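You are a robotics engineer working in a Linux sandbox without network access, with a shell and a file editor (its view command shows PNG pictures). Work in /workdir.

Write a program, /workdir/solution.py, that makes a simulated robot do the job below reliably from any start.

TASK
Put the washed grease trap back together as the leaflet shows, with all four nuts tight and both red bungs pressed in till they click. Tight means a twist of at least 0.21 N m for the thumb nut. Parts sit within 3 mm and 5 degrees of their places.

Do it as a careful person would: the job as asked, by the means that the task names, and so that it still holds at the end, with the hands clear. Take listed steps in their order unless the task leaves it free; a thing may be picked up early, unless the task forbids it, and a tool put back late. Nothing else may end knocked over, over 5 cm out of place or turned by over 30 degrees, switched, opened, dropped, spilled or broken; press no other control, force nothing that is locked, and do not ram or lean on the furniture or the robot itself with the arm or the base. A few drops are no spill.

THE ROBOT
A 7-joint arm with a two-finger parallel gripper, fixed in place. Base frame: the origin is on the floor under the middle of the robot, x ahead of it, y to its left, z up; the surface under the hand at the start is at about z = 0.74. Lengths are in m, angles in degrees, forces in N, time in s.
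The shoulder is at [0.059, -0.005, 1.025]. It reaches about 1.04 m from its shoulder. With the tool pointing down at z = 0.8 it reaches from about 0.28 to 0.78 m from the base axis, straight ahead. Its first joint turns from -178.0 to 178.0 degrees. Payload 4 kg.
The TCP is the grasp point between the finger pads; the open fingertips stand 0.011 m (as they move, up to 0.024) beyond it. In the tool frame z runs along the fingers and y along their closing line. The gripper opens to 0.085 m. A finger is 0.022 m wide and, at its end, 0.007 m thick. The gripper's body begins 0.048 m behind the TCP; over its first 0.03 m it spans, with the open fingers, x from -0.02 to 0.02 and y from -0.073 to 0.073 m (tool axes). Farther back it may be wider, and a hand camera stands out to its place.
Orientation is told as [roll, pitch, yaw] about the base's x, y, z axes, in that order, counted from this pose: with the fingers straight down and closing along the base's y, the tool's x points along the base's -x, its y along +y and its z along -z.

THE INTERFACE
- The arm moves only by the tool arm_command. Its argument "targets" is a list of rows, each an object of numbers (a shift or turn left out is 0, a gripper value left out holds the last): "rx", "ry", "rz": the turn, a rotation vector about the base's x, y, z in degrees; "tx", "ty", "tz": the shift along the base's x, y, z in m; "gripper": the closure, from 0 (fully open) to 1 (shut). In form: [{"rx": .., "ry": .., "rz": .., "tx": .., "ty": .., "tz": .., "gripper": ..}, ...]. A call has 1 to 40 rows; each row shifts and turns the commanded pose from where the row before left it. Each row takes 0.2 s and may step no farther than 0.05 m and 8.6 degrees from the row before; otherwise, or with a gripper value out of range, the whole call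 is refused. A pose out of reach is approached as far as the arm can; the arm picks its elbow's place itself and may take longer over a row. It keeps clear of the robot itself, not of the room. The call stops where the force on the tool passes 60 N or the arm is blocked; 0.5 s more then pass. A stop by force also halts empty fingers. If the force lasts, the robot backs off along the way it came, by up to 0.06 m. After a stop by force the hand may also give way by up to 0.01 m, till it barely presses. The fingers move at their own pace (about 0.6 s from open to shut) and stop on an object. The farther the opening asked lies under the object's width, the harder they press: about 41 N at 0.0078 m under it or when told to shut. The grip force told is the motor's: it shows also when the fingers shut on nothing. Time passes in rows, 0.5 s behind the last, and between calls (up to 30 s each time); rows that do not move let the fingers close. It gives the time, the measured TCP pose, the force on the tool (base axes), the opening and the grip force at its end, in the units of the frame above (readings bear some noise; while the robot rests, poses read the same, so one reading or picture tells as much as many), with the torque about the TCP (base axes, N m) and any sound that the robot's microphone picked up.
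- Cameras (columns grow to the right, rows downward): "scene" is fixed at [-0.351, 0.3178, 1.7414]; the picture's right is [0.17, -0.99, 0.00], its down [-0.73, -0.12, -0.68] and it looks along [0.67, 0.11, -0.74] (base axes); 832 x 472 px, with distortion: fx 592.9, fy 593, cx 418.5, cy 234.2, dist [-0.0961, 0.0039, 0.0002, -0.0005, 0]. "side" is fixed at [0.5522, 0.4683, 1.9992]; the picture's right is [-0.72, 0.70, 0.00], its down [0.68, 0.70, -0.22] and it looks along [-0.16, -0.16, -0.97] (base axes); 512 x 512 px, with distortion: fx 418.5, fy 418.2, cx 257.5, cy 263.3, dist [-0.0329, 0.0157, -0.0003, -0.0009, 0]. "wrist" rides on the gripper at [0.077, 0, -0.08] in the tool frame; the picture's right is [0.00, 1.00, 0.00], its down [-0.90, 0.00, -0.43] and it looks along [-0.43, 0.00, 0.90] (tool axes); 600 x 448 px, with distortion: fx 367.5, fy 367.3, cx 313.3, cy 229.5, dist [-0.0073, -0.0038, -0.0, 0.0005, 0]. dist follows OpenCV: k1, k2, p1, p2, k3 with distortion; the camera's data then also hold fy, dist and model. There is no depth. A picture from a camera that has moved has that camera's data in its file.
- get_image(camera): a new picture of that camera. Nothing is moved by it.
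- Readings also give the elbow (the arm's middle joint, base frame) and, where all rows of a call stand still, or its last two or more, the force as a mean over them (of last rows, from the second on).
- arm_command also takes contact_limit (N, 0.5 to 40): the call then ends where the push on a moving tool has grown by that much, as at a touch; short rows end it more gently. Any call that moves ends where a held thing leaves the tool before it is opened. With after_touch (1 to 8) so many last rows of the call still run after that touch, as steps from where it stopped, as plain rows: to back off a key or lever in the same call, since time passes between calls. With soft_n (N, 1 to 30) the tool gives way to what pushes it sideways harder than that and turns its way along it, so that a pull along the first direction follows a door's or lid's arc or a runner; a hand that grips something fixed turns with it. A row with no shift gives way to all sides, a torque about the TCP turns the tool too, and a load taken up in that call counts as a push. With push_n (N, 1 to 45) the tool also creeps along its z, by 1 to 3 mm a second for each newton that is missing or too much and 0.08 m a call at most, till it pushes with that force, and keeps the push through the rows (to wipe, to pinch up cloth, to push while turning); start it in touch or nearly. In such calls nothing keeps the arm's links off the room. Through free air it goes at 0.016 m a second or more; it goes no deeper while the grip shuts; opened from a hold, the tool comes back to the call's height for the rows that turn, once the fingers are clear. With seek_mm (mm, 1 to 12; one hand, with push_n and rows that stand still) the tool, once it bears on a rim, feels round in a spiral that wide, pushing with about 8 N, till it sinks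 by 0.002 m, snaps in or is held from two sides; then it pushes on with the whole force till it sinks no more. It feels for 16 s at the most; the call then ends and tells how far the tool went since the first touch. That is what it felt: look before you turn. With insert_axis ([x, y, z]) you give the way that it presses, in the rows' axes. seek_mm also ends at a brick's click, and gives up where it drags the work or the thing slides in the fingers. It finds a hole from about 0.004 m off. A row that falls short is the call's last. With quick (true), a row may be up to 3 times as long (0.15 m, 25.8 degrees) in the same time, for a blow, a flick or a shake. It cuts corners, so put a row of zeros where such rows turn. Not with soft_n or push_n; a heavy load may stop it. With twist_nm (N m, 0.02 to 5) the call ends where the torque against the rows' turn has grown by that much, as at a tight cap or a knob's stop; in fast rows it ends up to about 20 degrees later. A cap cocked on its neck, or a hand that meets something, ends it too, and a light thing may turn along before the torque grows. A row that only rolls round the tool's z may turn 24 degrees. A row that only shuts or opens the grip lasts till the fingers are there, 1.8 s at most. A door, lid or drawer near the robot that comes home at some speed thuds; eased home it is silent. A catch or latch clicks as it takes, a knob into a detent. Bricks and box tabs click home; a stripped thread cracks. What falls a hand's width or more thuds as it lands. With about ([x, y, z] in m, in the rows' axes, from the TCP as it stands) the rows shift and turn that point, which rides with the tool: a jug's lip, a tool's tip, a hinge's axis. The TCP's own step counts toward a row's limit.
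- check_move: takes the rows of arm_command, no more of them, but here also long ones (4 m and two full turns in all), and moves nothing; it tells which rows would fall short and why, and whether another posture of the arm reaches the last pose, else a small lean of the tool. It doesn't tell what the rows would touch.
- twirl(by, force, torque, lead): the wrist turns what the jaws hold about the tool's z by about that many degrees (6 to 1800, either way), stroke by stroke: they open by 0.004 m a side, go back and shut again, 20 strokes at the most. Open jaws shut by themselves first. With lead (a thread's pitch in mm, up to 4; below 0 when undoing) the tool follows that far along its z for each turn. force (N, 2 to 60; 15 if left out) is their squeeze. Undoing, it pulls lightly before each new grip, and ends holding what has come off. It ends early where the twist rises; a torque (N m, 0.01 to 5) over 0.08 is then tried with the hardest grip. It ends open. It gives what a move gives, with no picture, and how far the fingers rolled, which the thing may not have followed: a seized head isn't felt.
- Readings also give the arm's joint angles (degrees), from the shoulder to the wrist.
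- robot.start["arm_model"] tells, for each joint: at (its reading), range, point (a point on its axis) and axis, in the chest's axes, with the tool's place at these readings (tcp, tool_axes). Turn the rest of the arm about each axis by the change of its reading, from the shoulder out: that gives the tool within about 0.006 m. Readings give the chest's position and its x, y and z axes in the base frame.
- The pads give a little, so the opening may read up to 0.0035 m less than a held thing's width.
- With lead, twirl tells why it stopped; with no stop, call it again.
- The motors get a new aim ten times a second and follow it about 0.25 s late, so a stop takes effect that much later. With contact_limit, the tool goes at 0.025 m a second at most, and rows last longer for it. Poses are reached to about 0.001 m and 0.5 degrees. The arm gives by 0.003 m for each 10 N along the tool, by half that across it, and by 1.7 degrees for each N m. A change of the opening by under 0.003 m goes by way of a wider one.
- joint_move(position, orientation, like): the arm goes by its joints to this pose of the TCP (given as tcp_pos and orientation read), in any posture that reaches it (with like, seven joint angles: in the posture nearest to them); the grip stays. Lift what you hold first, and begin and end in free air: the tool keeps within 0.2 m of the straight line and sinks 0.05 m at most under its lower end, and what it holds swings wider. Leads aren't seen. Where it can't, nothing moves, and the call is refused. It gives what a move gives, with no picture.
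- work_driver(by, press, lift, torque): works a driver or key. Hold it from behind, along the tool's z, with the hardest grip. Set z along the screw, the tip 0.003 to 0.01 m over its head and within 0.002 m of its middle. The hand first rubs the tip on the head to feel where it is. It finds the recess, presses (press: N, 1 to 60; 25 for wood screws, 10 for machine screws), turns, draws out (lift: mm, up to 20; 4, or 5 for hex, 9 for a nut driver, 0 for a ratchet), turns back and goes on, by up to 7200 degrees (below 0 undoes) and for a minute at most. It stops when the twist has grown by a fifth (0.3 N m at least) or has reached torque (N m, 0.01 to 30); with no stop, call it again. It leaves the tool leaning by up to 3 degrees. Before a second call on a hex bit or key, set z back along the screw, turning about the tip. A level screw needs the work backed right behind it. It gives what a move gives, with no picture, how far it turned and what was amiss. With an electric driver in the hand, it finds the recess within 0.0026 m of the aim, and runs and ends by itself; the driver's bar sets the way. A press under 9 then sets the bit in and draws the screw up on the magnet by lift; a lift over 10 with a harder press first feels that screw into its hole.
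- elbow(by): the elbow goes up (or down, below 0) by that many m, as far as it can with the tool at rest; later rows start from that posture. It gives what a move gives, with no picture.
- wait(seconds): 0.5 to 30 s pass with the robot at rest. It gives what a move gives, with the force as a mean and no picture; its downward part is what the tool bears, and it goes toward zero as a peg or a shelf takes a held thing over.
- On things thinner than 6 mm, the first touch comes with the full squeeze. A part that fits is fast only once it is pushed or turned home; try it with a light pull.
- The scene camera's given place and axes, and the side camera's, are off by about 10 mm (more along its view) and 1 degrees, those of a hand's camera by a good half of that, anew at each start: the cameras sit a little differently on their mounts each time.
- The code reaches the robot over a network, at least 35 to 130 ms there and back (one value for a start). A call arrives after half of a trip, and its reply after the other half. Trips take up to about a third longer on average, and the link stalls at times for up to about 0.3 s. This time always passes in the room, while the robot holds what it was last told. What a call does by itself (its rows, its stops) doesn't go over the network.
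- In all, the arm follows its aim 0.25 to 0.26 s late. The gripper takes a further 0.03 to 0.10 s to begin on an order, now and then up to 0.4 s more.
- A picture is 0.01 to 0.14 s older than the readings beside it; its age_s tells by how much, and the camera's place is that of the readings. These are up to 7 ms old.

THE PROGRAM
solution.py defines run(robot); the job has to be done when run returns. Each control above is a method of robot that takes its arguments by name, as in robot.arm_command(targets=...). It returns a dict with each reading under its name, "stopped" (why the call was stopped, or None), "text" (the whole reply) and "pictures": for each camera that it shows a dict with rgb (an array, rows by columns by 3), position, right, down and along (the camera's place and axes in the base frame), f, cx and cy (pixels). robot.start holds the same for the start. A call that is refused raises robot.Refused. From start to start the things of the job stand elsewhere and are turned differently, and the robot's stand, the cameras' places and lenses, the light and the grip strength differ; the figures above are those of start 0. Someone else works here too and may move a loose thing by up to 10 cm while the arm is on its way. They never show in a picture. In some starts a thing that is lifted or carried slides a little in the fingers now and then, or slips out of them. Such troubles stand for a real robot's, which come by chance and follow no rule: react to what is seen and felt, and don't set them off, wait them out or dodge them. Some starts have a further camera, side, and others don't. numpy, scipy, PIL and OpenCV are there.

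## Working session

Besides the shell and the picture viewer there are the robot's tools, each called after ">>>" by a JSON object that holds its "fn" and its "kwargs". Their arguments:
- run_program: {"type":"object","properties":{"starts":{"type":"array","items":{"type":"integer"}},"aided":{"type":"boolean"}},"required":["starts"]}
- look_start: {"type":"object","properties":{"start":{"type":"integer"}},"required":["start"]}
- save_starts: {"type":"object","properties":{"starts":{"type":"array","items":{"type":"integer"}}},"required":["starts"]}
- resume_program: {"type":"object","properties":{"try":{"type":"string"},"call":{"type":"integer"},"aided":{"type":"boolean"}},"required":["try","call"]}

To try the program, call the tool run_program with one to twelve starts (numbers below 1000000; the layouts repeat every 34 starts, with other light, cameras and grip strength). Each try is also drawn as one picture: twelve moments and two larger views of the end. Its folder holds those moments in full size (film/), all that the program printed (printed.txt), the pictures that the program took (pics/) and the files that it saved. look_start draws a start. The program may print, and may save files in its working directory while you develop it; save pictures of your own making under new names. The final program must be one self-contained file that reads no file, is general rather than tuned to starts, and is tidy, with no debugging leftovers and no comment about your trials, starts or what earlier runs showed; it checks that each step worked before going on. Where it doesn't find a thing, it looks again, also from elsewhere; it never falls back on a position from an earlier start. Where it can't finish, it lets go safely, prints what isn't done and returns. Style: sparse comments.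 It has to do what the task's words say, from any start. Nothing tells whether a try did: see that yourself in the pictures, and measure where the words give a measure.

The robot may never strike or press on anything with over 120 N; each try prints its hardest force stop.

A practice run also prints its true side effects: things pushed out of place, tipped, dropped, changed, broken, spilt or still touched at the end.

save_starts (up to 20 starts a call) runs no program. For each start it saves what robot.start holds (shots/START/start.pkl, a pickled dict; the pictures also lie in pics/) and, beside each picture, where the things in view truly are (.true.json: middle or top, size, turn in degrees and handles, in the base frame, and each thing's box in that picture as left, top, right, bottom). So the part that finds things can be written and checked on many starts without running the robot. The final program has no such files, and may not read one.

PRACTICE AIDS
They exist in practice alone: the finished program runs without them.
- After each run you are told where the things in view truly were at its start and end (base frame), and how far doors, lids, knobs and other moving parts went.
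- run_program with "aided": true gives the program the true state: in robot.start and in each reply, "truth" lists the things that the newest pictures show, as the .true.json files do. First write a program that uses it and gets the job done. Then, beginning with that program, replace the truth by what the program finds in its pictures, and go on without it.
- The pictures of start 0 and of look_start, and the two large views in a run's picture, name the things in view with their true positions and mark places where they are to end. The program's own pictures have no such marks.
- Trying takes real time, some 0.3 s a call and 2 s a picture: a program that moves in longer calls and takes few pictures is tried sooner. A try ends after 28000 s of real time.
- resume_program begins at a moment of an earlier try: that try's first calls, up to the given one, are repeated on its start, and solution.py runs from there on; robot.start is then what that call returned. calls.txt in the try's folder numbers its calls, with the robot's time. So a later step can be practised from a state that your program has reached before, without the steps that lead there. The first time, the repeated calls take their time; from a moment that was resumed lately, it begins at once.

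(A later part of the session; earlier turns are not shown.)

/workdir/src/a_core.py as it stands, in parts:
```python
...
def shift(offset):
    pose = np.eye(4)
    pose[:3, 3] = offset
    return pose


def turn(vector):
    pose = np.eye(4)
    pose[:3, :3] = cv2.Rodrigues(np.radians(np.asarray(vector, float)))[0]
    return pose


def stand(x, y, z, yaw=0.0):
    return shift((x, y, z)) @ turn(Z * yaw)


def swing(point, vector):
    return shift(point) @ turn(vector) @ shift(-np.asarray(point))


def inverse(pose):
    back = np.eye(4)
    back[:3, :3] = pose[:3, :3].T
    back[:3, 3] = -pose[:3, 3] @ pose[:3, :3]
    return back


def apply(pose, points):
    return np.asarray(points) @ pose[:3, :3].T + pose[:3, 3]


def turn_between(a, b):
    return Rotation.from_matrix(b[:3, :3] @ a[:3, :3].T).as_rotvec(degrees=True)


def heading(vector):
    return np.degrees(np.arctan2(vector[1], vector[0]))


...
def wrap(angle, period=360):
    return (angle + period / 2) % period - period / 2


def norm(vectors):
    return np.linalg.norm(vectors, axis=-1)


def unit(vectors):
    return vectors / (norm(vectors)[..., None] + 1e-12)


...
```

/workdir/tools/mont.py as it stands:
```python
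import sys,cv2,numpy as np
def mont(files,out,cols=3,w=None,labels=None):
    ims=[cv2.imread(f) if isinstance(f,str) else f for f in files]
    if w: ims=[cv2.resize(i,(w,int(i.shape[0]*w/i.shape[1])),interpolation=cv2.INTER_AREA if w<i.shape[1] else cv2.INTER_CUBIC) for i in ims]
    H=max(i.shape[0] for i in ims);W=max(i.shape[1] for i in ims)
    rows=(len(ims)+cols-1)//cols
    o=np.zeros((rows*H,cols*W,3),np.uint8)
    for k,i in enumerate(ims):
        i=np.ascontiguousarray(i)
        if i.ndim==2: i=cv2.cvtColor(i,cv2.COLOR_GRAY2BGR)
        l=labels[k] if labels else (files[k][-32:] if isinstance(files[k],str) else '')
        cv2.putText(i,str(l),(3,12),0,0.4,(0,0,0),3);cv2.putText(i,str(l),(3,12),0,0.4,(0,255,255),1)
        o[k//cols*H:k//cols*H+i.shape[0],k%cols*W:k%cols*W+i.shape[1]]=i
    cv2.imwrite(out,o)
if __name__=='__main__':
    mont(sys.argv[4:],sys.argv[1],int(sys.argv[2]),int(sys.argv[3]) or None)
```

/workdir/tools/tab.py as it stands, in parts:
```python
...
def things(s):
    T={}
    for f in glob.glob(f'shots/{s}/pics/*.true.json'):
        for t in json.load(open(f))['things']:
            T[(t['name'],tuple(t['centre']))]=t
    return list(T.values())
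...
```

View /workdir/v/a.png

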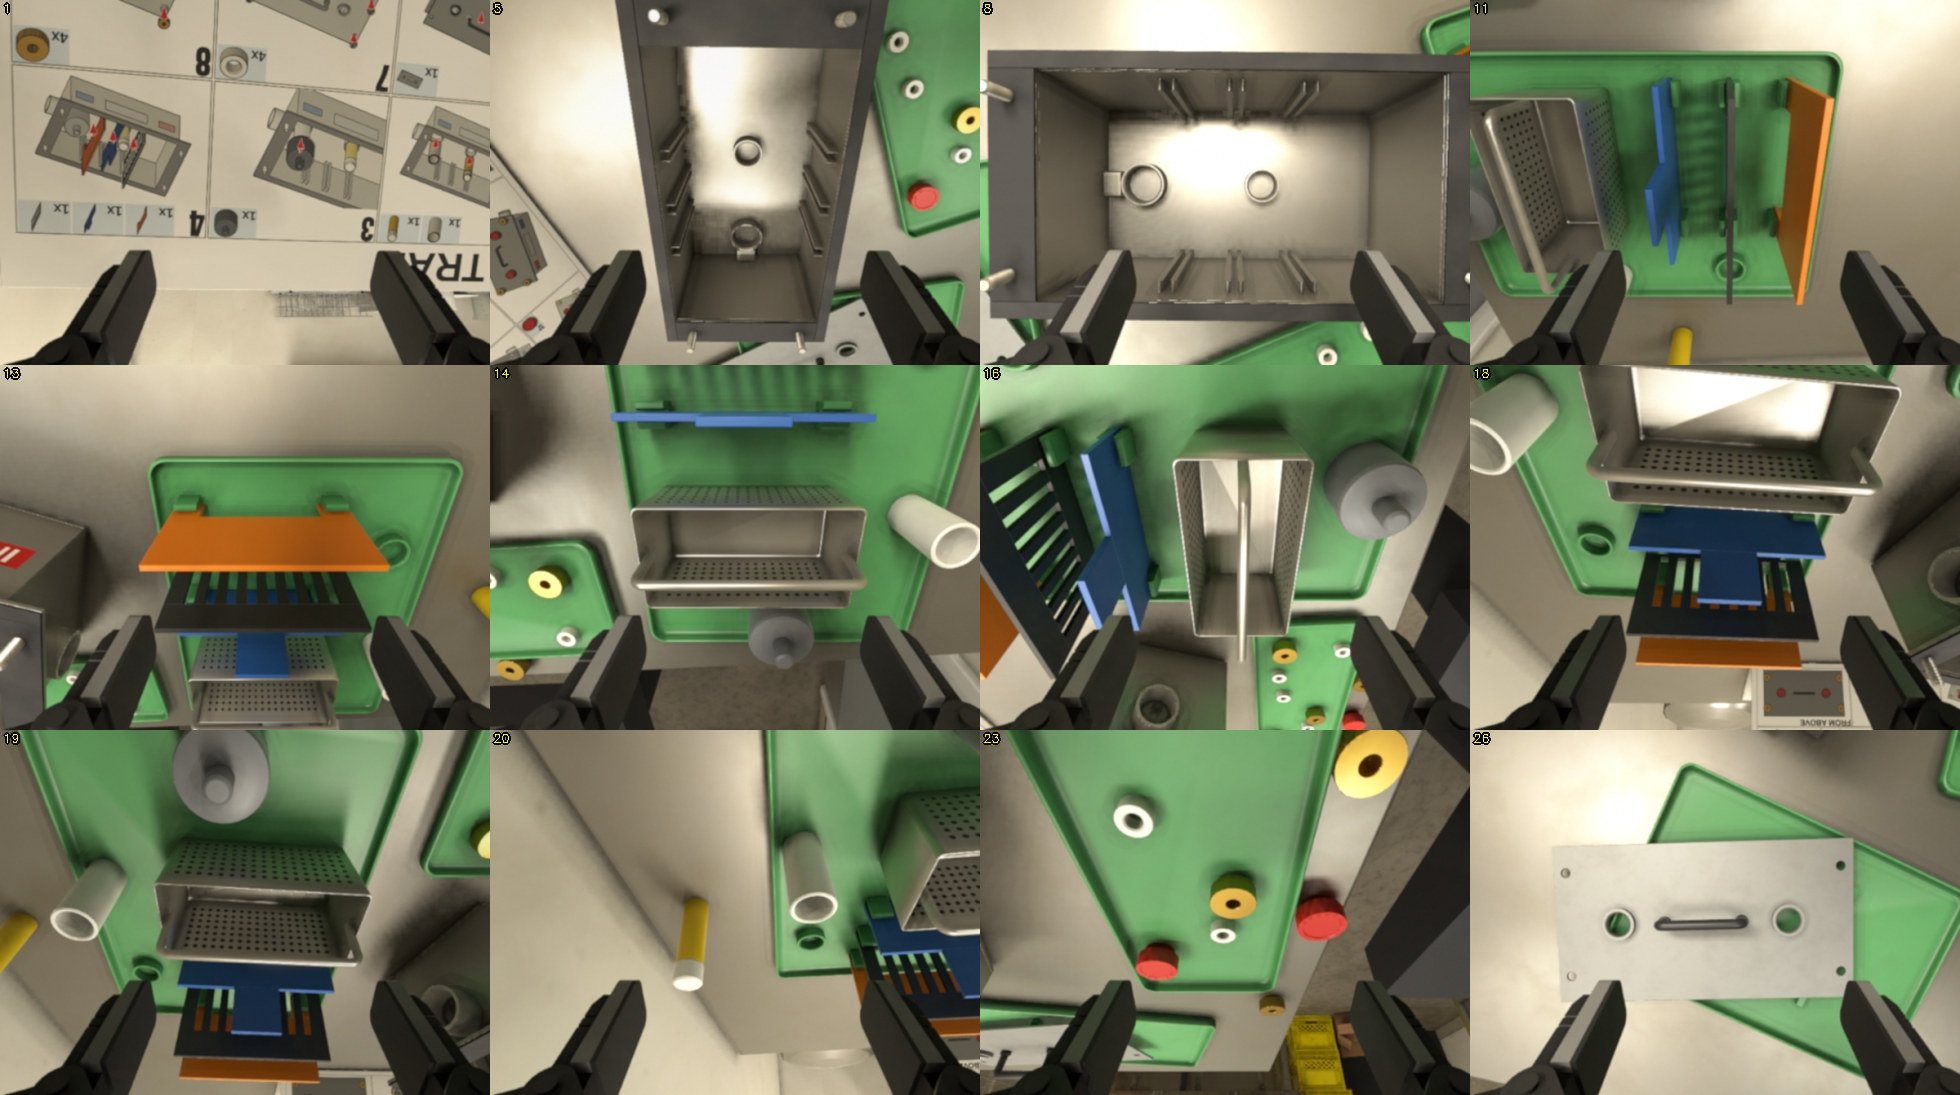

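View /workdir/v/b.png

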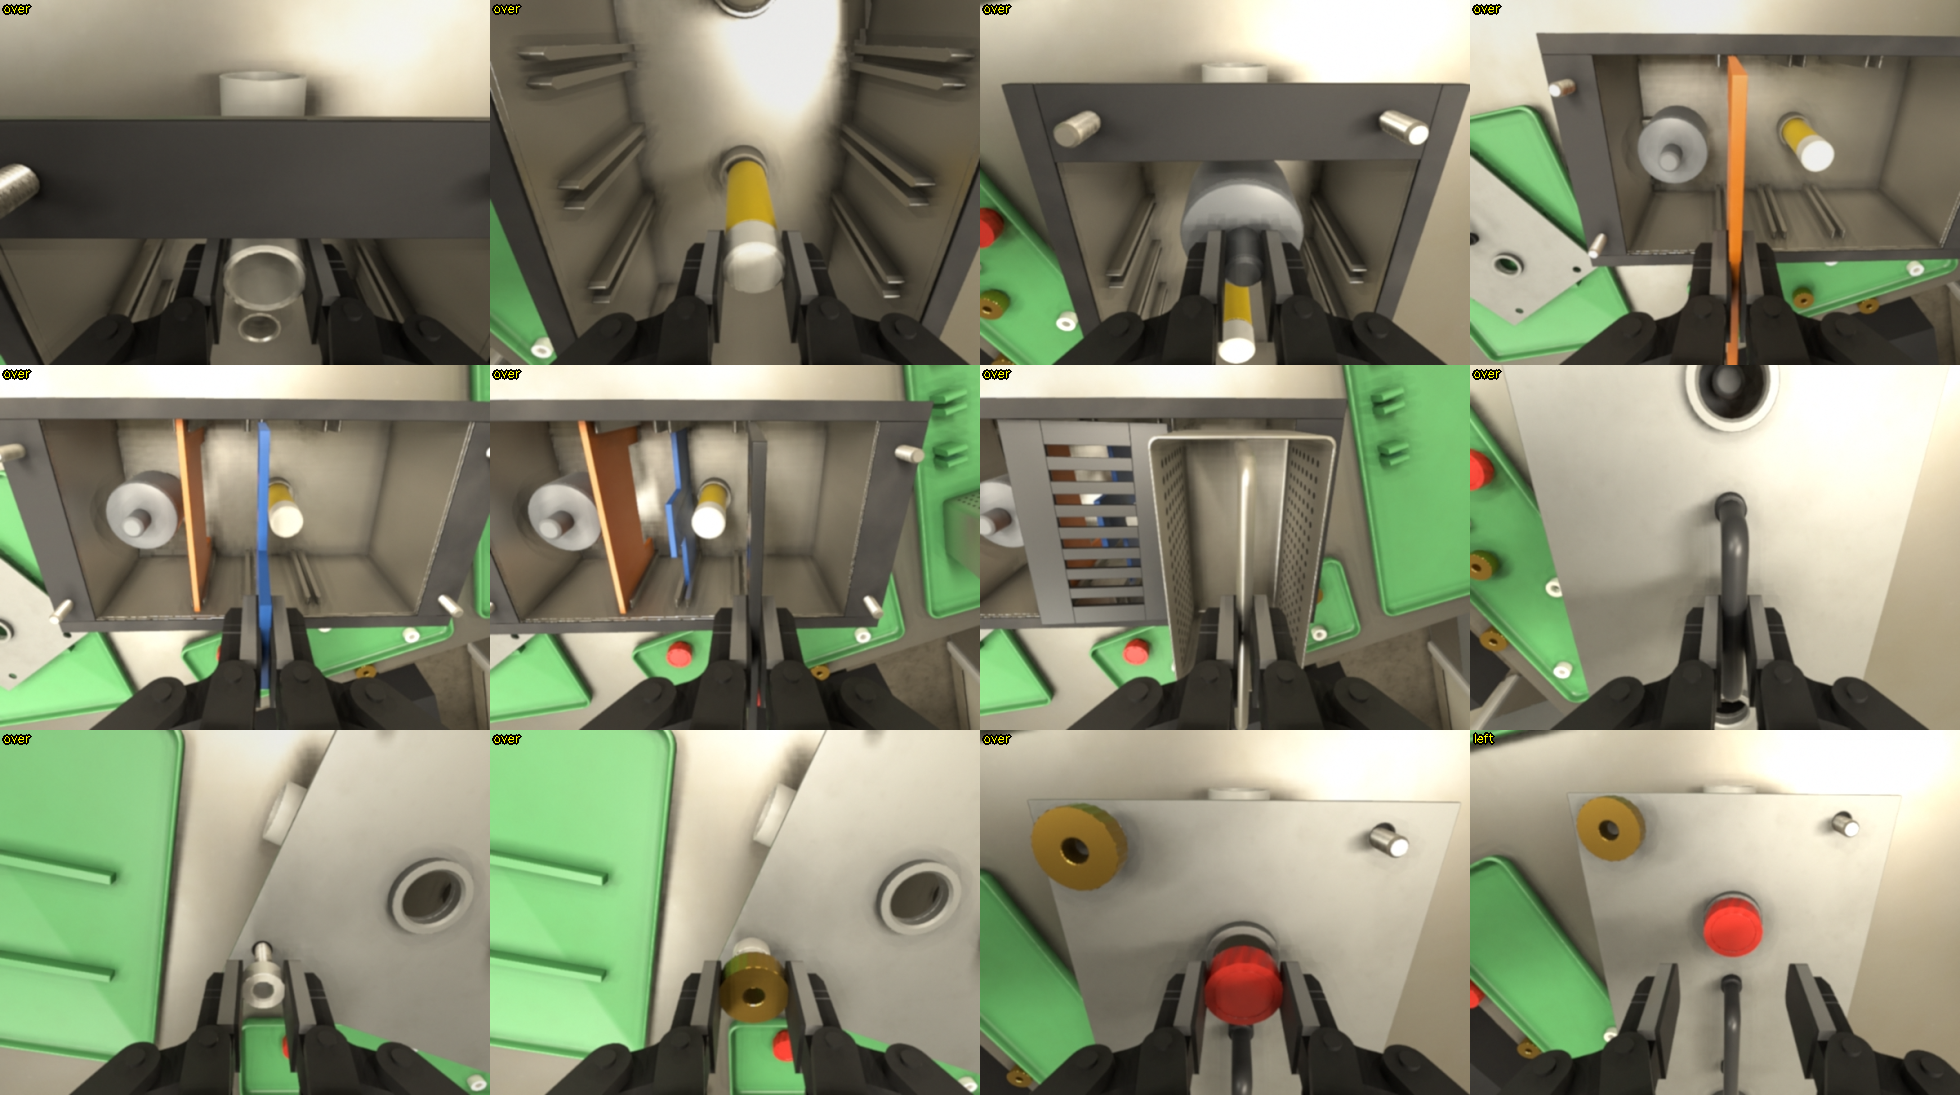

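```bash
cd /workdir; cat > src/b_shapes.py <<'E'
# ---------------------------------------------------------------- shapes (drawn in mm)

class Shape:
    """Edges, coloured skin and solid blocks of a thing; its origin is the middle of its foot."""

    def __init__(self, name, level=0, period=180, colour=None):
        self.name, self.level, self.period, self.colour = name, level * MM, period, colour
        self.edges = np.zeros((0, 13))  # point, tangent, two face normals, radius of a round flank
        self.skin = np.zeros((0, 6))    # point, normal
        self.solids = np.zeros((0, 7))  # middle, half size, corner radius

    def add_edges(self, points, tangents, face, other, radius=0.0):
        columns = np.broadcast_arrays(points * MM, tangents, face, other)
        self.edges = np.vstack([self.edges, np.c_[np.hstack(columns), np.full(len(points), radius * MM)]])

    def paint(self, points, normals):
        self.skin = np.vstack([self.skin, np.hstack(np.broadcast_arrays(np.asarray(points) * MM, normals))])

    def line(self, a, b, face=Z, other=Z, step=6, radius=0.0):
        a, b = np.array(a, float), np.array(b, float)
        count = max(2, round(norm(b - a) / step))
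        points = a + np.outer((np.arange(count) + 0.5) / count, b - a)
        self.add_edges(points, unit(b - a), face, other, radius)

    def rod(self, a, b, radius, step=4):
        for side in (radius, -radius):
            self.line(a, b, 0 * Z, 0 * Z, step, side)

    def frame(self, hx, hy, z, face=Z, corner=0, step=6):
        for out, along, away, half in ((X, Y, hx, hy), (-X, Y, hx, hy), (Y, X, hy, hx), (-Y, X, hy, hx)):
            middle = out * away + Z * z
            self.line(middle - along * (half - corner), middle + along * (half - corner), face, out, step)

    def ring(self, radius, z, face=Z, x=0, y=0, hole=False):
        out = circle(28 if radius > 6 else 14)
        self.add_edges(out * radius + (x, y, z), np.cross(Z, out), face, face if hole else out)

    def block(self, hx, hy, z0, z1, x=0, y=0, corner=0):
        solid = np.array([x, y, (z0 + z1) / 2, hx, hy, (z1 - z0) / 2, corner])
        self.solids = np.vstack([self.solids, solid * MM])

    def drum(self, radius, z0, z1, x=0, y=0, painted=True, ends=(-1, 1)):
        for end in ends:
            self.ring(radius, z1 if end > 0 else z0, end * Z, x, y)
        self.rod((x, y, z0), (x, y, z1), radius)
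        self.block(radius, radius, z0, z1, x, y, radius)
        for share in (0.3, 0.7) if painted else ():
            self.paint(circle(12) * radius + (x, y, z0 + share * (z1 - z0)), circle(12))

    def disc(self, radius, z, face=Z):
        self.paint(circle(12) * radius + Z * z, face)

    @property
    def height(self):
        return (self.solids[:, 2] + self.solids[:, 5]).max()


def circle(count):
    angles = np.arange(count) * 2 * np.pi / count
    return np.c_[np.cos(angles), np.sin(angles), np.zeros(count)]


def grid(*axes):
    return np.array(list(itertools.product(*axes)), float)


RIM = 117
STUDS = grid((-143.5, 143.5), (-55.2, 55.2))
PORTS = (-88.1, 88.1)
SLOTS = {"black": -47, "blue": 4, "orange": 51}
SOCKETS = {"cartridge": -21.7, "standpipe": 89.9}


def tank_shape():
    shape = Shape("tank", RIM, colour="dark")
    shape.frame(156, 83, RIM)
    shape.frame(156, 83, RIM - 5, -Z)
    shape.frame(127.6, 72.7, RIM)
    shape.paint(grid((-142, 142), range(-40, 41, 10), [RIM]), Z)
    for x, y in STUDS:
        shape.rod((x, y, RIM + 3), (x, y, RIM + 18), 4)
        shape.block(4, 4, RIM, RIM + 19.3, x, y, 4)
    for side in (-1, 1):
        shape.block(14.2, 83, RIM - 5, RIM, x=side * 141.8)
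        shape.block(156, 5.15, RIM - 5, RIM, y=side * 77.85)
        shape.block(2, 76.7, 0, RIM, x=side * 129.6)
        shape.block(131.6, 2, 0, RIM, y=side * 74.7)
        shape.block(22, 20, 50, 105, x=side * 152)
    return shape


def fittings_shape():
    """The sockets and rails, which tell the tank's two ends apart."""
    shape = Shape("fittings")
    for x, radius in ((SOCKETS["cartridge"], 15), (SOCKETS["standpipe"], 20)):
        shape.ring(radius, 24, x=x)
        shape.ring(radius - 2.5, 24, x=x)
    for x, offset, side in itertools.product(SLOTS.values(), (-3, 3), (-1, 1)):
        shape.line((x + offset, side * 63, 20), (x + offset, side * 63, 90), -side * Y, -side * Y, 10)
    return shape


def lid_shape():
    shape = Shape("lid", 3, colour="pale")
    shape.frame(156, 83, 3)
    shape.block(156, 83, 0, 3)
    shape.block(44.6, 4.6, 3, 43.1)
    shape.rod((-32, 0, 38.5), (32, 0, 38.5), 4.6)
    shape.paint(grid(range(-120, 121, 40), (-60, -35, 35, 60), [3]), Z)
    for x, y in STUDS:
        shape.ring(4.8, 3, x=x, y=y, hole=True)
    for x in PORTS:
        shape.ring(16.5, 8, x=x)
        shape.ring(12.9, 8, x=x, hole=True)
        shape.block(16.5, 16.5, 3, 8, x, 0, 16.5)
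        shape.rod((np.sign(x) * 40, 0, 10), (np.sign(x) * 40, 0, 30), 4.6)
    return shape


def basket_shape():
    shape = Shape("basket", 69.6, colour="grey")
    shape.frame(34.7, 68.7, 69.6, corner=6)
    shape.frame(32.3, 65.1, 0, -Z, corner=6, step=12)
    shape.rod((0, -58, 97.2), (0, 58, 97.2), 3, 6)
    shape.block(34.7, 68.7, 0, 69.6)
    shape.block(3, 68, 94.2, 100.2)
    shape.paint(grid((-20, 20), range(-50, 51, 20), [69.6]), Z)
    return shape


def baffle_shape(colour, outline):
    """The outline is half of the plate's face, from the top of its middle round to the foot."""
    shape = Shape(colour + " baffle", max(z for y, z in outline if y == 71), colour=colour)
    corners = np.array([(0, -y, z) for y, z in outline[::-1]] + [(0, y, z) for y, z in outline], float)
    for side in (-X, X):
        for a, b in zip(corners, np.roll(corners, -1, axis=0)):
            shape.line(a + 2 * side, b + 2 * side, unit(np.cross(X, b - a)), side)
        shape.paint(grid([0], range(-60, 61, 20), (shape.level / MM - 5, shape.level / MM - 12)) + 2 * side, side)
    shape.block(2, 71, 0, shape.level / MM)
    shape.block(2, outline[0][0], 50, 102)
    return shape


def standpipe_shape():
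    shape = Shape("standpipe", 66, 0, "pale")
    shape.drum(16, 0, 66)
    shape.ring(13, 66, hole=True)
    shape.ring(13, 0, -Z, hole=True)
    return shape


def cartridge_shape():
    shape = Shape("cartridge", 88, 0, "yellow")
    shape.drum(11.8, 0, 71.7, ends=[-1])
    shape.drum(12.4, 71.7, 88, painted=False)
    return shape


def bell_shape():
    shape = Shape("bell", 44, 0, "slate")
    shape.drum(27.3, 0, 44)
    shape.drum(7.7, 44, 66, painted=False, ends=[1])
    shape.disc(18, 44)
    return shape


def collar_shape():
    shape = Shape("collar", 9, 0, "pale")
    shape.drum(9, 0, 9, painted=False)
    shape.ring(4.2, 9, hole=True)
    shape.disc(6.6, 9)
    return shape


def nut_shape():
    shape = Shape("nut", 15, 0, "brass")
    shape.drum(14, 4, 15)
    shape.block(8, 8, 0, 4, corner=8)
    shape.ring(4.3, 15, hole=True)
    shape.disc(9.5, 15)
    return shape


def bung_shape():
    shape = Shape("bung", 21, 0, "red")
    shape.drum(16, 8.8, 21)
    shape.block(12.5, 12.5, 0, 8.8, corner=12.5)
    shape.disc(9, 21)
    return shape


TANK, FITTINGS, LID, BASKET = tank_shape(), fittings_shape(), lid_shape(), basket_shape()
STANDPIPE, CARTRIDGE, BELL = standpipe_shape(), cartridge_shape(), bell_shape()
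COLLAR, NUT, BUNG = collar_shape(), nut_shape(), bung_shape()
ORANGE = baffle_shape("orange", [(71, 102), (71, 0), (55, 0), (55, 25)])
BLUE = baffle_shape("blue", [(21, 102), (21, 70), (71, 70), (71, 0)])
BLACK = baffle_shape("black", [(71, 102), (71, 0)])


class Thing:
    def __init__(self, shape, pose):
        self.shape, self.pose = shape, pose

    @property
    def place(self):
        return self.pose[:3, 3]

    @property
    def middle(self):
        return apply(self.pose, Z * self.shape.height / 2)

    def distance(self, points):
        """Signed distance of points from the thing."""
        solids = self.shape.solids
        over = np.abs(apply(inverse(self.pose), points)[..., None, :] - solids[:, :3]) - solids[:, 3:6]

        def corner(a, b):
            return np.hypot(np.maximum(a, 0), np.maximum(b, 0)) + np.minimum(np.maximum(a, b), 0)

        radius = solids[:, 6]
        return corner(corner(over[..., 0] + radius, over[..., 1] + radius) - radius, over[..., 2]).min(-1)

    def hides(self, points, eye):
        solids, back = self.shape.solids, inverse(self.pose)
        start = apply(back, points)[:, None] - solids[:, :3]
        ray = ((eye - points) @ self.pose[:3, :3])[:, None] + 1e-9
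        half = solids[:, 3:6] - 0.8 * MM
        first, second = (-half - start) / ray, (half - start) / ray
        enter, leave = np.minimum(first, second).max(-1), np.maximum(first, second).min(-1)
        square = (ray[..., :2] ** 2).sum(-1)
        nearest = np.clip(-(start * ray)[..., :2].sum(-1) / square, np.maximum(enter, 0), leave)
        within = norm(start[..., :2] + nearest[..., None] * ray[..., :2]) < half[:, 0]
        return ((leave > np.maximum(enter, 0)) & (enter < 1) & (within | (solids[:, 6] == 0))).any(-1)


E
cat > src/c_vision.py <<'E'
# ---------------------------------------------------------------- the hand's outline (tool axes)

def tip_length(gap):
    return np.interp(gap, [0.0, 0.017, 0.030, 0.042, 0.064, 0.085], [0.024, 0.024, 0.0235, 0.0223, 0.018, 0.011])


def finger_outline(gap):
    """Cross-sections of one finger from tip to knuckle: half width, inner y, outer y and z."""
    half, tip = gap / 2, tip_length(gap)
    return [(0.011, half, half + 0.0075, tip), (0.011, half, half + 0.009, tip - 0.012),
            (0.014, half, half + 0.015, tip - 0.02), (0.014, half, half + 0.02, tip - 0.037),
            (0.02, half, half + 0.032, tip - 0.047), (0.02, 0.01, 0.07, -0.062)]


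# ---------------------------------------------------------------- pictures

def ramp(value, none, full):
    return np.clip((value - none) / (full - none), 0, 1)


def colour_match(name, rgb):
    hue, vivid, bright = cv2.cvtColor(rgb[None].astype(np.float32), cv2.COLOR_RGB2HSV)[0].T

    def tint(middle, width, least):
        return ramp(np.abs(wrap(hue - middle)), width + 8, width) * ramp(vivid, least / 2, least)

    plain = ramp(vivid, 0.32, 0.2)
    return {"red": tint(0, 12, 0.3), "orange": tint(26, 9, 0.5), "brass": tint(48, 16, 0.2),
            "yellow": tint(52, 14, 0.5), "blue": tint(210, 22, 0.4), "black": ramp(bright, 90, 60),
            "dark": ramp(bright, 170, 130) * plain, "pale": ramp(bright, 70, 110) * plain, "grey": plain,
            "slate": ramp(bright, 235, 205) * plain}[name]


class Camera:
    """How the hand camera differs from its data sheet."""

    def __init__(self):
        self.offset = np.eye(4)
        self.white = np.ones(3)

    def balance(self, views):
        rgb = np.vstack([view.rgb[::8, ::8].reshape(-1, 3) for view in views])
        rgb = rgb[(rgb.min(1) > 0.65 * rgb.max(1)) & (rgb.min(1) > 80) & (rgb.max(1) < 225)]
        self.white = np.median(rgb / rgb.mean(1, keepdims=True), axis=0)


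class View:
    def __init__(self, picture, camera, tool, gap):
        self.lens = np.array([[picture["f"], 0, picture["cx"]],
                              [0, picture.get("fy", picture["f"]), picture["cy"]], [0, 0, 1]])
        rgb = np.asarray(picture["rgb"], np.float32)
        self.size = rgb.shape[1::-1]
        maps = cv2.initUndistortRectifyMap(self.lens, np.asarray(picture.get("dist", np.zeros(5)), float), None,
                                           self.lens, self.size, cv2.CV_32FC1)
        rgb = cv2.remap(rgb, *maps, cv2.INTER_CUBIC, borderMode=cv2.BORDER_REPLICATE)
        self.rgb = cv2.GaussianBlur(rgb, (0, 0), 0.6).clip(0, 255)
        self.given = shift(picture["position"])
        axes = np.c_[picture["right"], picture["down"], picture["along"]]
        self.given[:3, :3] = Rotation.from_matrix(axes).as_matrix()
        self.camera, self.tool, self.gap = camera, tool, gap
        self.mask_fingers()

    @property
    def pose(self):
        return self.given @ self.camera.offset

    def pixels(self, points):
        rays = apply(inverse(self.pose), points) @ self.lens.T
        return rays[..., :2] / np.maximum(rays[..., 2:], 1e-3)

    def mask_fingers(self, margin=4):
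        free = np.pad(np.ones((self.size[1] - 2, self.size[0] - 2), np.uint8), 1)
        sections = [grid((-x, x), (inner, outer), [z]) for x, inner, outer, z in finger_outline(self.gap)]
        for side, pair in itertools.product((-1, 1), zip(sections, sections[1:])):
            corners = self.pixels(apply(self.tool, np.vstack(pair) * (1, side, 1)))
            cv2.fillConvexPoly(free, cv2.convexHull(corners.round().astype(np.int32)), 0)
        self.free = cv2.erode(free, np.ones((2 * margin + 1,) * 2))

    def shows(self, points, things):
        seen = sample(self.free, self.pixels(points)[None], cv2.INTER_NEAREST)[0] > 0
        for thing in things:
            if seen.any() and len(thing.shape.solids):
                seen[seen] = ~thing.hides(points[seen], self.pose[:3, 3])
        return seen

    def outline(self, thing):
        """Edge points and tangents of a thing as seen from here, and which of them face the camera."""
        edges, axes = thing.shape.edges, thing.pose[:3, :3]
        sight = unit(apply(inverse(thing.pose), self.pose[:3, 3]) - edges[:, :3])
        points = edges[:, :3] + edges[:, 12:] * unit(np.cross(edges[:, 3:6], sight))
        facing = np.maximum((edges[:, 6:9] * sight).sum(1), (edges[:, 9:12] * sight).sum(1)) >= 0
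        return apply(thing.pose, points), edges[:, 3:6] @ axes.T, facing

    def visible_edges(self, thing, others):
        points, _, facing = self.outline(thing)
        return facing & self.shows(points, [thing, *others])

    def skin_colours(self, thing, others):
        skin = thing.shape.skin
        points = apply(thing.pose, skin[:, :3])
        facing = (skin[:, 3:] @ thing.pose[:3, :3].T * unit(self.pose[:3, 3] - points)).sum(1) > 0.2
        rgb = sample(self.rgb, self.pixels(points)[None])[0] / self.camera.white
        return rgb[facing & self.shows(points, [thing, *others])]

    def flatten(self, image, plane, size):
        """The image as it would lie on a plane whose pose is scaled to one unit per pixel."""
        homography = self.lens @ (inverse(self.pose) @ plane)[:3, [0, 1, 3]]
        return cv2.warpPerspective(image, homography, size, flags=cv2.INTER_LINEAR | cv2.WARP_INVERSE_MAP)


def sample(image, pixels, method=cv2.INTER_LINEAR):
    return cv2.remap(image, np.clip(pixels, -9, 9999).astype(np.float32), None, method)


# ---------------------------------------------------------------- fitting shapes to edges

class Match:
    """The edges that pictures show across a thing's outline, and how the outline moves with pose and camera."""

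    def __init__(self, thing, sights, reach):
        parts = [self.across(thing, view, chosen, reach) for view, chosen in sights]
        self.offsets, self.strengths, self.by_pose, self.by_camera, self.slack = map(np.concatenate, zip(*parts))

    @staticmethod
    def across(thing, view, chosen, reach):
        points, tangents, _ = view.outline(thing)
        points, tangents, camera = points[chosen], tangents[chosen], view.pose
        pixels = view.pixels(points)
        along = unit(view.pixels(points + tangents * 1e-4) - pixels)
        normal = along[:, ::-1] * (-1, 1)
        steps = np.arange(-reach - 1, reach + 1.1, 0.5)
        path = pixels[:, None] + normal[:, None] * steps[:, None]
        left, middle, right = (sample(view.rgb, path + along[:, None] * d, cv2.INTER_CUBIC) for d in (-1.2, 0, 1.2))
        mean = (left + middle + right) / 3
        slope = norm(mean[:, 2:] - mean[:, :-2])
        before, here, after = slope[:, :-2], slope[:, 1:-1], slope[:, 2:]
        peak = (here > before) & (here >= after) & (here > norm(right - left)[:, 2:-2] * 0.8)
        peak &= sample(view.free, path[:, 2:-2], cv2.INTER_NEAREST) > 0
        offsets = steps[2:-2] + peak * 0.25 * (before - after) / np.minimum(before - 2 * here + after, -1e-6)
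        strengths = peak * here ** 2 / (here ** 2 + (3 + 0.025 * mean[:, 2:-2].mean(2)) ** 2)

        local = apply(inverse(camera), points)
        scale = view.lens[0, 0] / local[:, 2:]
        pull = scale * np.c_[normal, -(normal * local[:, :2]).sum(1) / local[:, 2]]
        world = pull @ camera[:3, :3].T
        by_pose = np.c_[world, np.radians(np.cross(points, world))]
        by_camera = -np.c_[pull, np.radians(np.cross(local, pull))]
        return offsets, strengths, by_pose, by_camera, np.maximum(0.7, scale * 0.4 * MM)

    def likeness(self, moved, blur):
        misses = self.offsets - moved[:, None]
        return self.strengths * np.exp(-0.5 * (misses / np.maximum(blur, self.slack)) ** 2)

    def solve(self, slopes, prior, blurs):
        """The step, in units of the prior's spread, that lays the outline on the edges."""
        step = np.zeros(len(prior))
        for blur in blurs:
            likeness = self.likeness(slopes @ step, blur)
            total = likeness.sum(1) + 1e-9
            weights = 0.3 * total / (total + 0.15) / np.maximum(blur, self.slack[:, 0]) ** 2
            targets = (likeness * self.offsets).sum(1) / total
            step = np.linalg.solve((slopes.T * weights) @ slopes + np.eye(len(step)),
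                                   slopes.T @ (weights * targets) - prior)
        return step

    def support(self):
        return self.likeness(np.zeros(len(self.offsets)), 1.0).max(1).sum() / (len(self.offsets) + 5)


def freedom(point, shifts, turns=(0, 0, 0), axes=np.eye(3)):
    """Likely motions of a thing (mm along and degrees about axes through a point), as twists in columns."""
    moves = [np.r_[axis * size * MM, 0, 0, 0] for axis, size in zip(axes.T, shifts) if size]
    moves += [np.r_[np.cross(point, np.radians(axis * size)), axis * size] for axis, size in zip(axes.T, turns) if size]
    return np.array(moves).T


def twisted(pose, twist):
    place = pose[:3, 3]
    return shift(twist[:3] + np.cross(np.radians(twist[3:]), place)) @ swing(place, twist[3:]) @ pose


def sights_of(thing, views, others):
    sights = [(view, view.visible_edges(thing, others)) for view in views]
    return [(view, chosen) for view, chosen in sights if chosen.sum() >= 8]


def fit(thing, views, moves, others=(), reaches=(5, 3)):
    """Returns a copy of the thing moved onto the edges in the views, and the share of its outline that they show."""
    thing = Thing(thing.shape, thing.pose)
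    sights = sights_of(thing, views, others)
    if not sights:
        return thing, 0.0
    gone = np.zeros(moves.shape[1])
    for reach in reaches:
        match = Match(thing, sights, reach)
        step = match.solve(match.by_pose @ moves, gone, reach * np.array([0.5, 0.4, 0.3, 0.3, 0.2, 0.2]))
        thing.pose = twisted(thing.pose, moves @ step)
        gone += step
    return thing, Match(thing, sights, 3).support()


def support(thing, views, others=()):
    sights = sights_of(thing, views, others)
    return Match(thing, sights, 3).support() if sights else 0.0


def colour_share(thing, views, others=()):
    if thing.shape.colour is None:
        return 1.0
    rgb = np.vstack([view.skin_colours(thing, others) for view in views])
    return colour_match(thing.shape.colour, rgb).mean() if len(rgb) else 0.5


def calibrate(tank, views):
    """Fits the tank's pose and the camera's seat on the hand together."""
    camera = views[0].camera
    tank = Thing(tank.shape, tank.pose)
    moves = freedom(tank.place, (10, 10, 0.3), (0, 0, 3))
    spread = np.array([5 * MM, 5 * MM, 7 * MM, 0.7, 0.7, 0.7])
    gone = np.zeros(10)
    for reach in (24, 16, 10, 6, 4, 3, 3):
        sights = sights_of(tank, views, ())
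        if not sights:
            return tank, 0.0
        match = Match(tank, sights, reach)
        slopes = np.c_[match.by_pose @ moves, match.by_camera * spread]
        step = match.solve(slopes, gone, reach * np.array([0.5, 0.5, 0.4, 0.4, 0.3, 0.3, 0.25, 0.2]))
        tank.pose = twisted(tank.pose, moves @ step[:4])
        camera.offset = camera.offset @ shift((step[4:] * spread)[:3]) @ turn((step[4:] * spread)[3:])
        gone += step
    return tank, support(tank, views)


# ---------------------------------------------------------------- searching for shapes

class Sweep:
    """Searches a patch of the table for outlines that all views agree on at one height."""

    def __init__(self, views, patch, half, cell=1.5 * MM, coarse=1):
        self.views, self.cell, self.coarse, self.fields = views, cell, coarse, {}
        self.corner = patch @ shift((-half[0], -half[1], -patch[2, 3]))
        self.size = tuple(int(2 * h / cell / coarse) * coarse for h in half)

    def field(self, height):
        """Edge directions as doubled angles, so that both polarities add up and clutter cancels."""
        key = round(height / MM)
        if key not in self.fields:
            plane = self.corner @ shift(Z * height) @ np.diag([self.cell, self.cell, 1, 1])
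            total, count = np.zeros((*self.size[::-1], 2), np.float32), np.float32(0.7)
            for view in self.views:
                flat = view.flatten(np.log(view.rgb + 60), plane, self.size)
                free = view.flatten(view.free, plane, self.size)
                dx, dy = cv2.Scharr(flat, -1, 1, 0), cv2.Scharr(flat, -1, 0, 1)
                xx, yy, xy = (cv2.transform(a * b, np.ones((1, 3))) for a, b in ((dx, dx), (dy, dy), (dx, dy)))
                weight = free / (xx + yy + 1.0)
                total += cv2.merge([(xx - yy) * weight, 2 * xy * weight])
                count = count + free
            field = total / count[..., None]
            if self.coarse > 1:
                field = cv2.GaussianBlur(field, (0, 0), 0.8 * self.coarse)[::self.coarse, ::self.coarse]
            self.fields[key] = cv2.split(field)
        return self.fields[key]

    def best(self, shape, rest, count, yaws=None, level=None):
        """The likeliest poses of a shape that rests as given, at any of the yaws."""
        level = shape.level + rest[2, 3] if level is None else level
        edges, cell = shape.edges, self.cell * self.coarse
        tangents = edges[:, 3:6] @ rest[:3, :3].T
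        points = apply(rest, edges[:, :3]) + edges[:, 12:] * unit(np.cross(tangents, Z))
        flat = (np.abs(points[:, 2] - level) < 3 * MM) & (np.abs(tangents[:, 2]) < 0.3)
        points, tangents = points[flat] @ (1, 1j, 0) / cell, tangents[flat] @ (1, 1j, 0)
        radius = int(np.abs(points).max()) + 2
        if yaws is None:
            yaws = np.arange(0, shape.period, 90 / radius) if shape.period else [0]
        top, top_yaw = -1, 0
        for yaw in yaws:
            spin = np.exp(1j * np.radians(yaw))
            spots = points * spin + radius * (1 + 1j)
            columns, rows = (ramp(np.abs(np.arange(2 * radius + 1) - v[:, None]), 1, 0) for v in (spots.real, spots.imag))
            kernel = (rows.T * -(tangents * spin) ** 2) @ columns / len(spots)
            score = sum(cv2.filter2D(layer, -1, part.astype(np.float32), borderType=cv2.BORDER_CONSTANT)
                        for layer, part in zip(self.field(level), (kernel.real, kernel.imag)))
            top, top_yaw = np.maximum(top, score), np.where(score > top, yaw, top_yaw)
        rows, columns = np.nonzero((top >= cv2.dilate(top, np.ones((7, 7)))) & (top > 0.05))
        order = np.argsort(-top[rows, columns])[:count]
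        return [self.corner @ stand(c * cell, r * cell, 0, top_yaw[r, c]) @ rest
                for r, c in zip(rows[order], columns[order])]


E
cat > tools/build.py <<'E'
import glob,sys
def text(debug=False):
    t=''.join(open(f).read() for f in sorted(glob.glob('/workdir/src/[a-y]_*.py')))
    if debug: return t+'\n\n'+open('/workdir/src/z_debug.py').read()
    return ''.join(l for l in t.splitlines(True) if '#DBG' not in l).rstrip()+'\n'
if __name__=='__main__':
    open(sys.argv[2] if len(sys.argv)>2 else '/workdir/solution.py','w').write(text(len(sys.argv)>1 and sys.argv[1]=='debug'))
E
cat > tools/lib.py <<'E'
import sys,pickle,time,glob
sys.path.insert(0,'/workdir/tools')
from mont import mont
for _f in sorted(glob.glob('/workdir/src/[a-y]_*.py')): exec(compile(open(_f).read(),_f,'exec'))
def log(*a): print(*a)
np.set_printoptions(precision=3,suppress=True,linewidth=170)
STARTS=(0,2,4,5,8,11,13,18,22,24,26,29)
def toolpose(p,o):
    T=shift(p);T[:3,:3]=Rotation.from_euler('xyz',o,degrees=True).as_matrix();return T@FINGERS_DOWN
def load(run):
    V=pickle.load(open(f'/workdir/runs/{run}/views.pkl','rb'));cam=Camera()
    views=[View(v,cam,toolpose(v['tcp'],v['ori']),v.get('gap',.085)) for v in V];cam.balance(views)
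    T={}
    for v in V:
        for t in v.get('truth',[]): T[(t['name'],tuple(np.round(t['centre'],2)))]=t
    return views,cam,list(T.values())
def draw(view,things,z=1,crop=None,others=None):
    im=view.rgb[...,::-1].astype(np.uint8).copy(); im[view.free==0]//=2; im[view.free==0,0]+=60
    lo=np.zeros(2,int)
    if crop is not None:
        u=view.pixels(view.outline(things[0])[0]);c=(u.min(0)+u.max(0))/2;h=(u.max(0)-u.min(0)).max()/2+15
        lo=np.clip(c-h,0,(560,400)).astype(int);hi=np.clip(c+h,lo+30,view.size).astype(int);im=im[lo[1]:hi[1],lo[0]:hi[0]];z=crop/max(hi-lo)
    im=cv2.resize(im,None,fx=z,fy=z,interpolation=cv2.INTER_CUBIC)
    for t in things:
        if not len(t.shape.edges): continue
        ok=view.visible_edges(t,[o for o in (things if others is None else others) if o is not t])
        for q in view.pixels(view.outline(t)[0])[ok]: cv2.circle(im,tuple(np.round(((q-lo+.5)*z-.5)*16).astype(int)),14,(255,0,255),-1,cv2.LINE_AA,4)
    return im
def he(cam): return np.r_[cam.offset[:3,3]*1000,turn_between(np.eye(4),cam.offset)]
E
cat > /tmp/t.py <<'E'
import sys;sys.path.insert(0,'/workdir/tools')
from lib import *
out={}
for s in STARTS:
    views,cam,T=load(f'011_start{s}');t=[t for t in T if 'tank' in t['name']][0]
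    t0=time.time()
    for v in views: v.mask_fingers(20)
    sw=Sweep(views[:6],stand(.4,0,0),(.55,.9),2.5*MM,2)
    C=sw.best(TANK,shift(Z*TABLE),4);t1=time.time()
    print(s,[(np.round((c[:2,3]-t['centre'][:2])*1000),round(wrap(heading(c[:,0])-t['yaw'],180)),round(float(colour_share(Thing(TANK,c),views[:6])),2)) for c in C])
    tank,q=calibrate(Thing(TANK,C[0]),views)
    for v in views: v.mask_fingers()
    f=[support(Thing(FITTINGS,tank.pose@turn(Z*a)),views,[tank]) for a in (0,180)]
    if f[1]>f[0]: tank.pose=tank.pose@turn(Z*180)
    print('   q %.2f'%q,(tank.place-[*t['centre'][:2],.74])*1000,'%.1f'%wrap(heading(tank.pose[:,0])-t['yaw']),he(cam),np.array(f),'%.1f %.1f'%(t1-t0,time.time()-t1))
    out[s]=(cam.offset,tank.pose)
pickle.dump(out,open('/workdir/v/cal.pkl','wb'))
E
python3 /tmp/t.py
```

```text
0 [(array([-1., -4.]), 0, 0.97), (array([-56., -49.]), 0, 0.85), (array([-146., -159.]), 2, 0.0), (array([  64., -309.]), -83, 0.25)]
   q 0.83 [0.347 0.83  0.209] 0.3 [ 1.014  2.71   2.334 -0.215  0.583  0.012] [0.711 0.212] 0.6 0.4
2 [(array([2., 4.]), 1, 0.97), (array([-23.,  19.]), -1, 0.44), (array([-158., -151.]), -18, 0.05), (array([-78., -81.]), -21, 0.32)]
   q 0.72 [-0.602  0.429 -0.282] 0.1 [-3.445 -1.604  4.08   0.379  0.338 -0.304] [0.583 0.235] 0.7 0.4
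4 [(array([-4., -2.]), 1, 1.0), (array([-14., -32.]), 1, 0.96), (array([ 6., 23.]), -1, 0.41), (array([-24., -62.]), -1, 0.79)]
   q 0.80 [0.745 0.439 0.876] -0.2 [ 6.901  4.644  2.32  -0.035 -0.191  0.845] [0.722 0.291] 0.7 0.4
5 [(array([6., 0.]), 0, 0.99), (array([-104., -120.]), -2, 0.3), (array([ 126., -395.]), -2, 0.42), (array([ 101., -370.]), -2, 0.51)]
   q 0.77 [ 0.557 -0.143 -0.041] -0.5 [ 2.34  -5.005 -2.395  0.211  0.388 -0.34 ] [0.201 0.664] 0.7 0.3
8 [(array([1., 2.]), -2, 0.99), (array([-89.,  12.]), 11, 0.74), (array([51., -8.]), 6, 0.86), (array([-214., -343.]), 11, 0.46)]
   q 0.79 [0.99  0.297 0.396] 0.1 [ 0.058  3.45   5.599 -0.033 -0.246 -0.545] [0.214 0.703] 0.7 0.3
11 [(array([ -6., -10.]), -1, 0.92), (array([-126.,   85.]), 1, 0.1), (array([-46.,  35.]), -1, 0.87), (array([-256., -120.]), -89, 0.28)]
   q 0.79 [-0.745 -0.28  -0.043] 0.0 [ 4.953 -3.377 -8.561  0.568 -0.185 -0.566] [0.178 0.68 ] 0.7 0.4
13 [(array([ 3., -3.]), -1, 1.0), (array([-42., -68.]), -1, 0.74), (array([  83., -348.]), -11, 0.28), (array([-207.,   97.]), -11, 0.07)]
   q 0.81 [-0.192  0.155  0.104] -0.2 [-1.841 -0.666  7.116 -0.049  0.518 -0.   ] [0.726 0.28 ] 0.7 0.3
18 [(array([ 2., -9.]), -1, 1.0), (array([-153.,   51.]), -1, 0.03), (array([-138.,   71.]), -1, 0.05), (array([  87., -394.]), 74, 0.26)]
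   q 0.78 [ 0.203 -0.295  0.741] 0.1 [ 2.79  -2.319 -0.901  0.119  0.82   0.218] [0.713 0.27 ] 0.8 0.3
22 [(array([ 1., -1.]), 1, 1.0), (array([-14., -26.]), 1, 0.84), (array([-49., -76.]), -1, 0.6), (array([16., 24.]), 1, 0.4)]
   q 0.81 [0.382 0.622 0.484] 0.4 [ 2.148 -0.304  7.683 -0.259 -0.04  -0.259] [0.244 0.7  ] 0.7 0.3
24 [(array([-3.,  6.]), 0, 1.0), (array([-63., -39.]), 0, 0.63), (array([  62., -144.]), 0, 0.35), (array([-288.,   56.]), 10, 0.0)]
   q 0.76 [-0.852 -0.428  0.691] -0.3 [-4.897 -0.     3.54   0.143 -0.21   0.513] [0.252 0.68 ] 0.7 0.4
26 [(array([-7., -6.]), 0, 0.99), (array([-212., -256.]), -44, 0.28), (array([-312.,   14.]), 42, 0.15), (array([-312.,   39.]), 42, 0.05)]
   q 0.76 [0.107 0.724 0.541] 0.2 [ 3.501  5.487  2.046 -0.058  0.296 -0.518] [0.229 0.626] 0.7 0.3
29 [(array([-26.,  24.]), -2, 0.47), (array([-201.,  394.]), -12, 0.26), (array([-196.,  364.]), -14, 0.18), (array([-296., -321.]), -31, 0.43)]
   q 0.61 [-14.387  24.895   0.023] -0.4 [ -3.957   4.657 -10.583  -0.319  -0.006   0.057] [0.103 0.086] 0.7 0.3
```

```bash
cd /workdir; cat > /tmp/t2.py <<'E'
import sys;sys.path.insert(0,'/workdir/tools')
from lib import *
views,cam,T=load('011_start29');print([t for t in T if 'tank' in t['name']])
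off,tp=pickle.load(open('v/cal.pkl','rb'))[29];cam.offset=off
L=[draw(v,[Thing(TANK,tp)]) for v in views]
cam.offset=np.eye(4)
sw=Sweep(views[:6],stand(.55,0,0),(.35,.45),2.5*MM,2);f=sw.field(.857)
L.append(cv2.resize((np.hypot(*f)*400).clip(0,255).astype(np.uint8),(600,448)))
mont(L,'v/a.png',4,480)
E
python3 /tmp/t2.py
```

```text
[{'name': 'grease trap tank', 'centre': [0.741, -0.049, 0.808], 'size': [0.312, 0.166, 0.136], 'yaw': 119.0, 'tilt': 0, 'foot_top_z': [0.74, 0.876]}]
```

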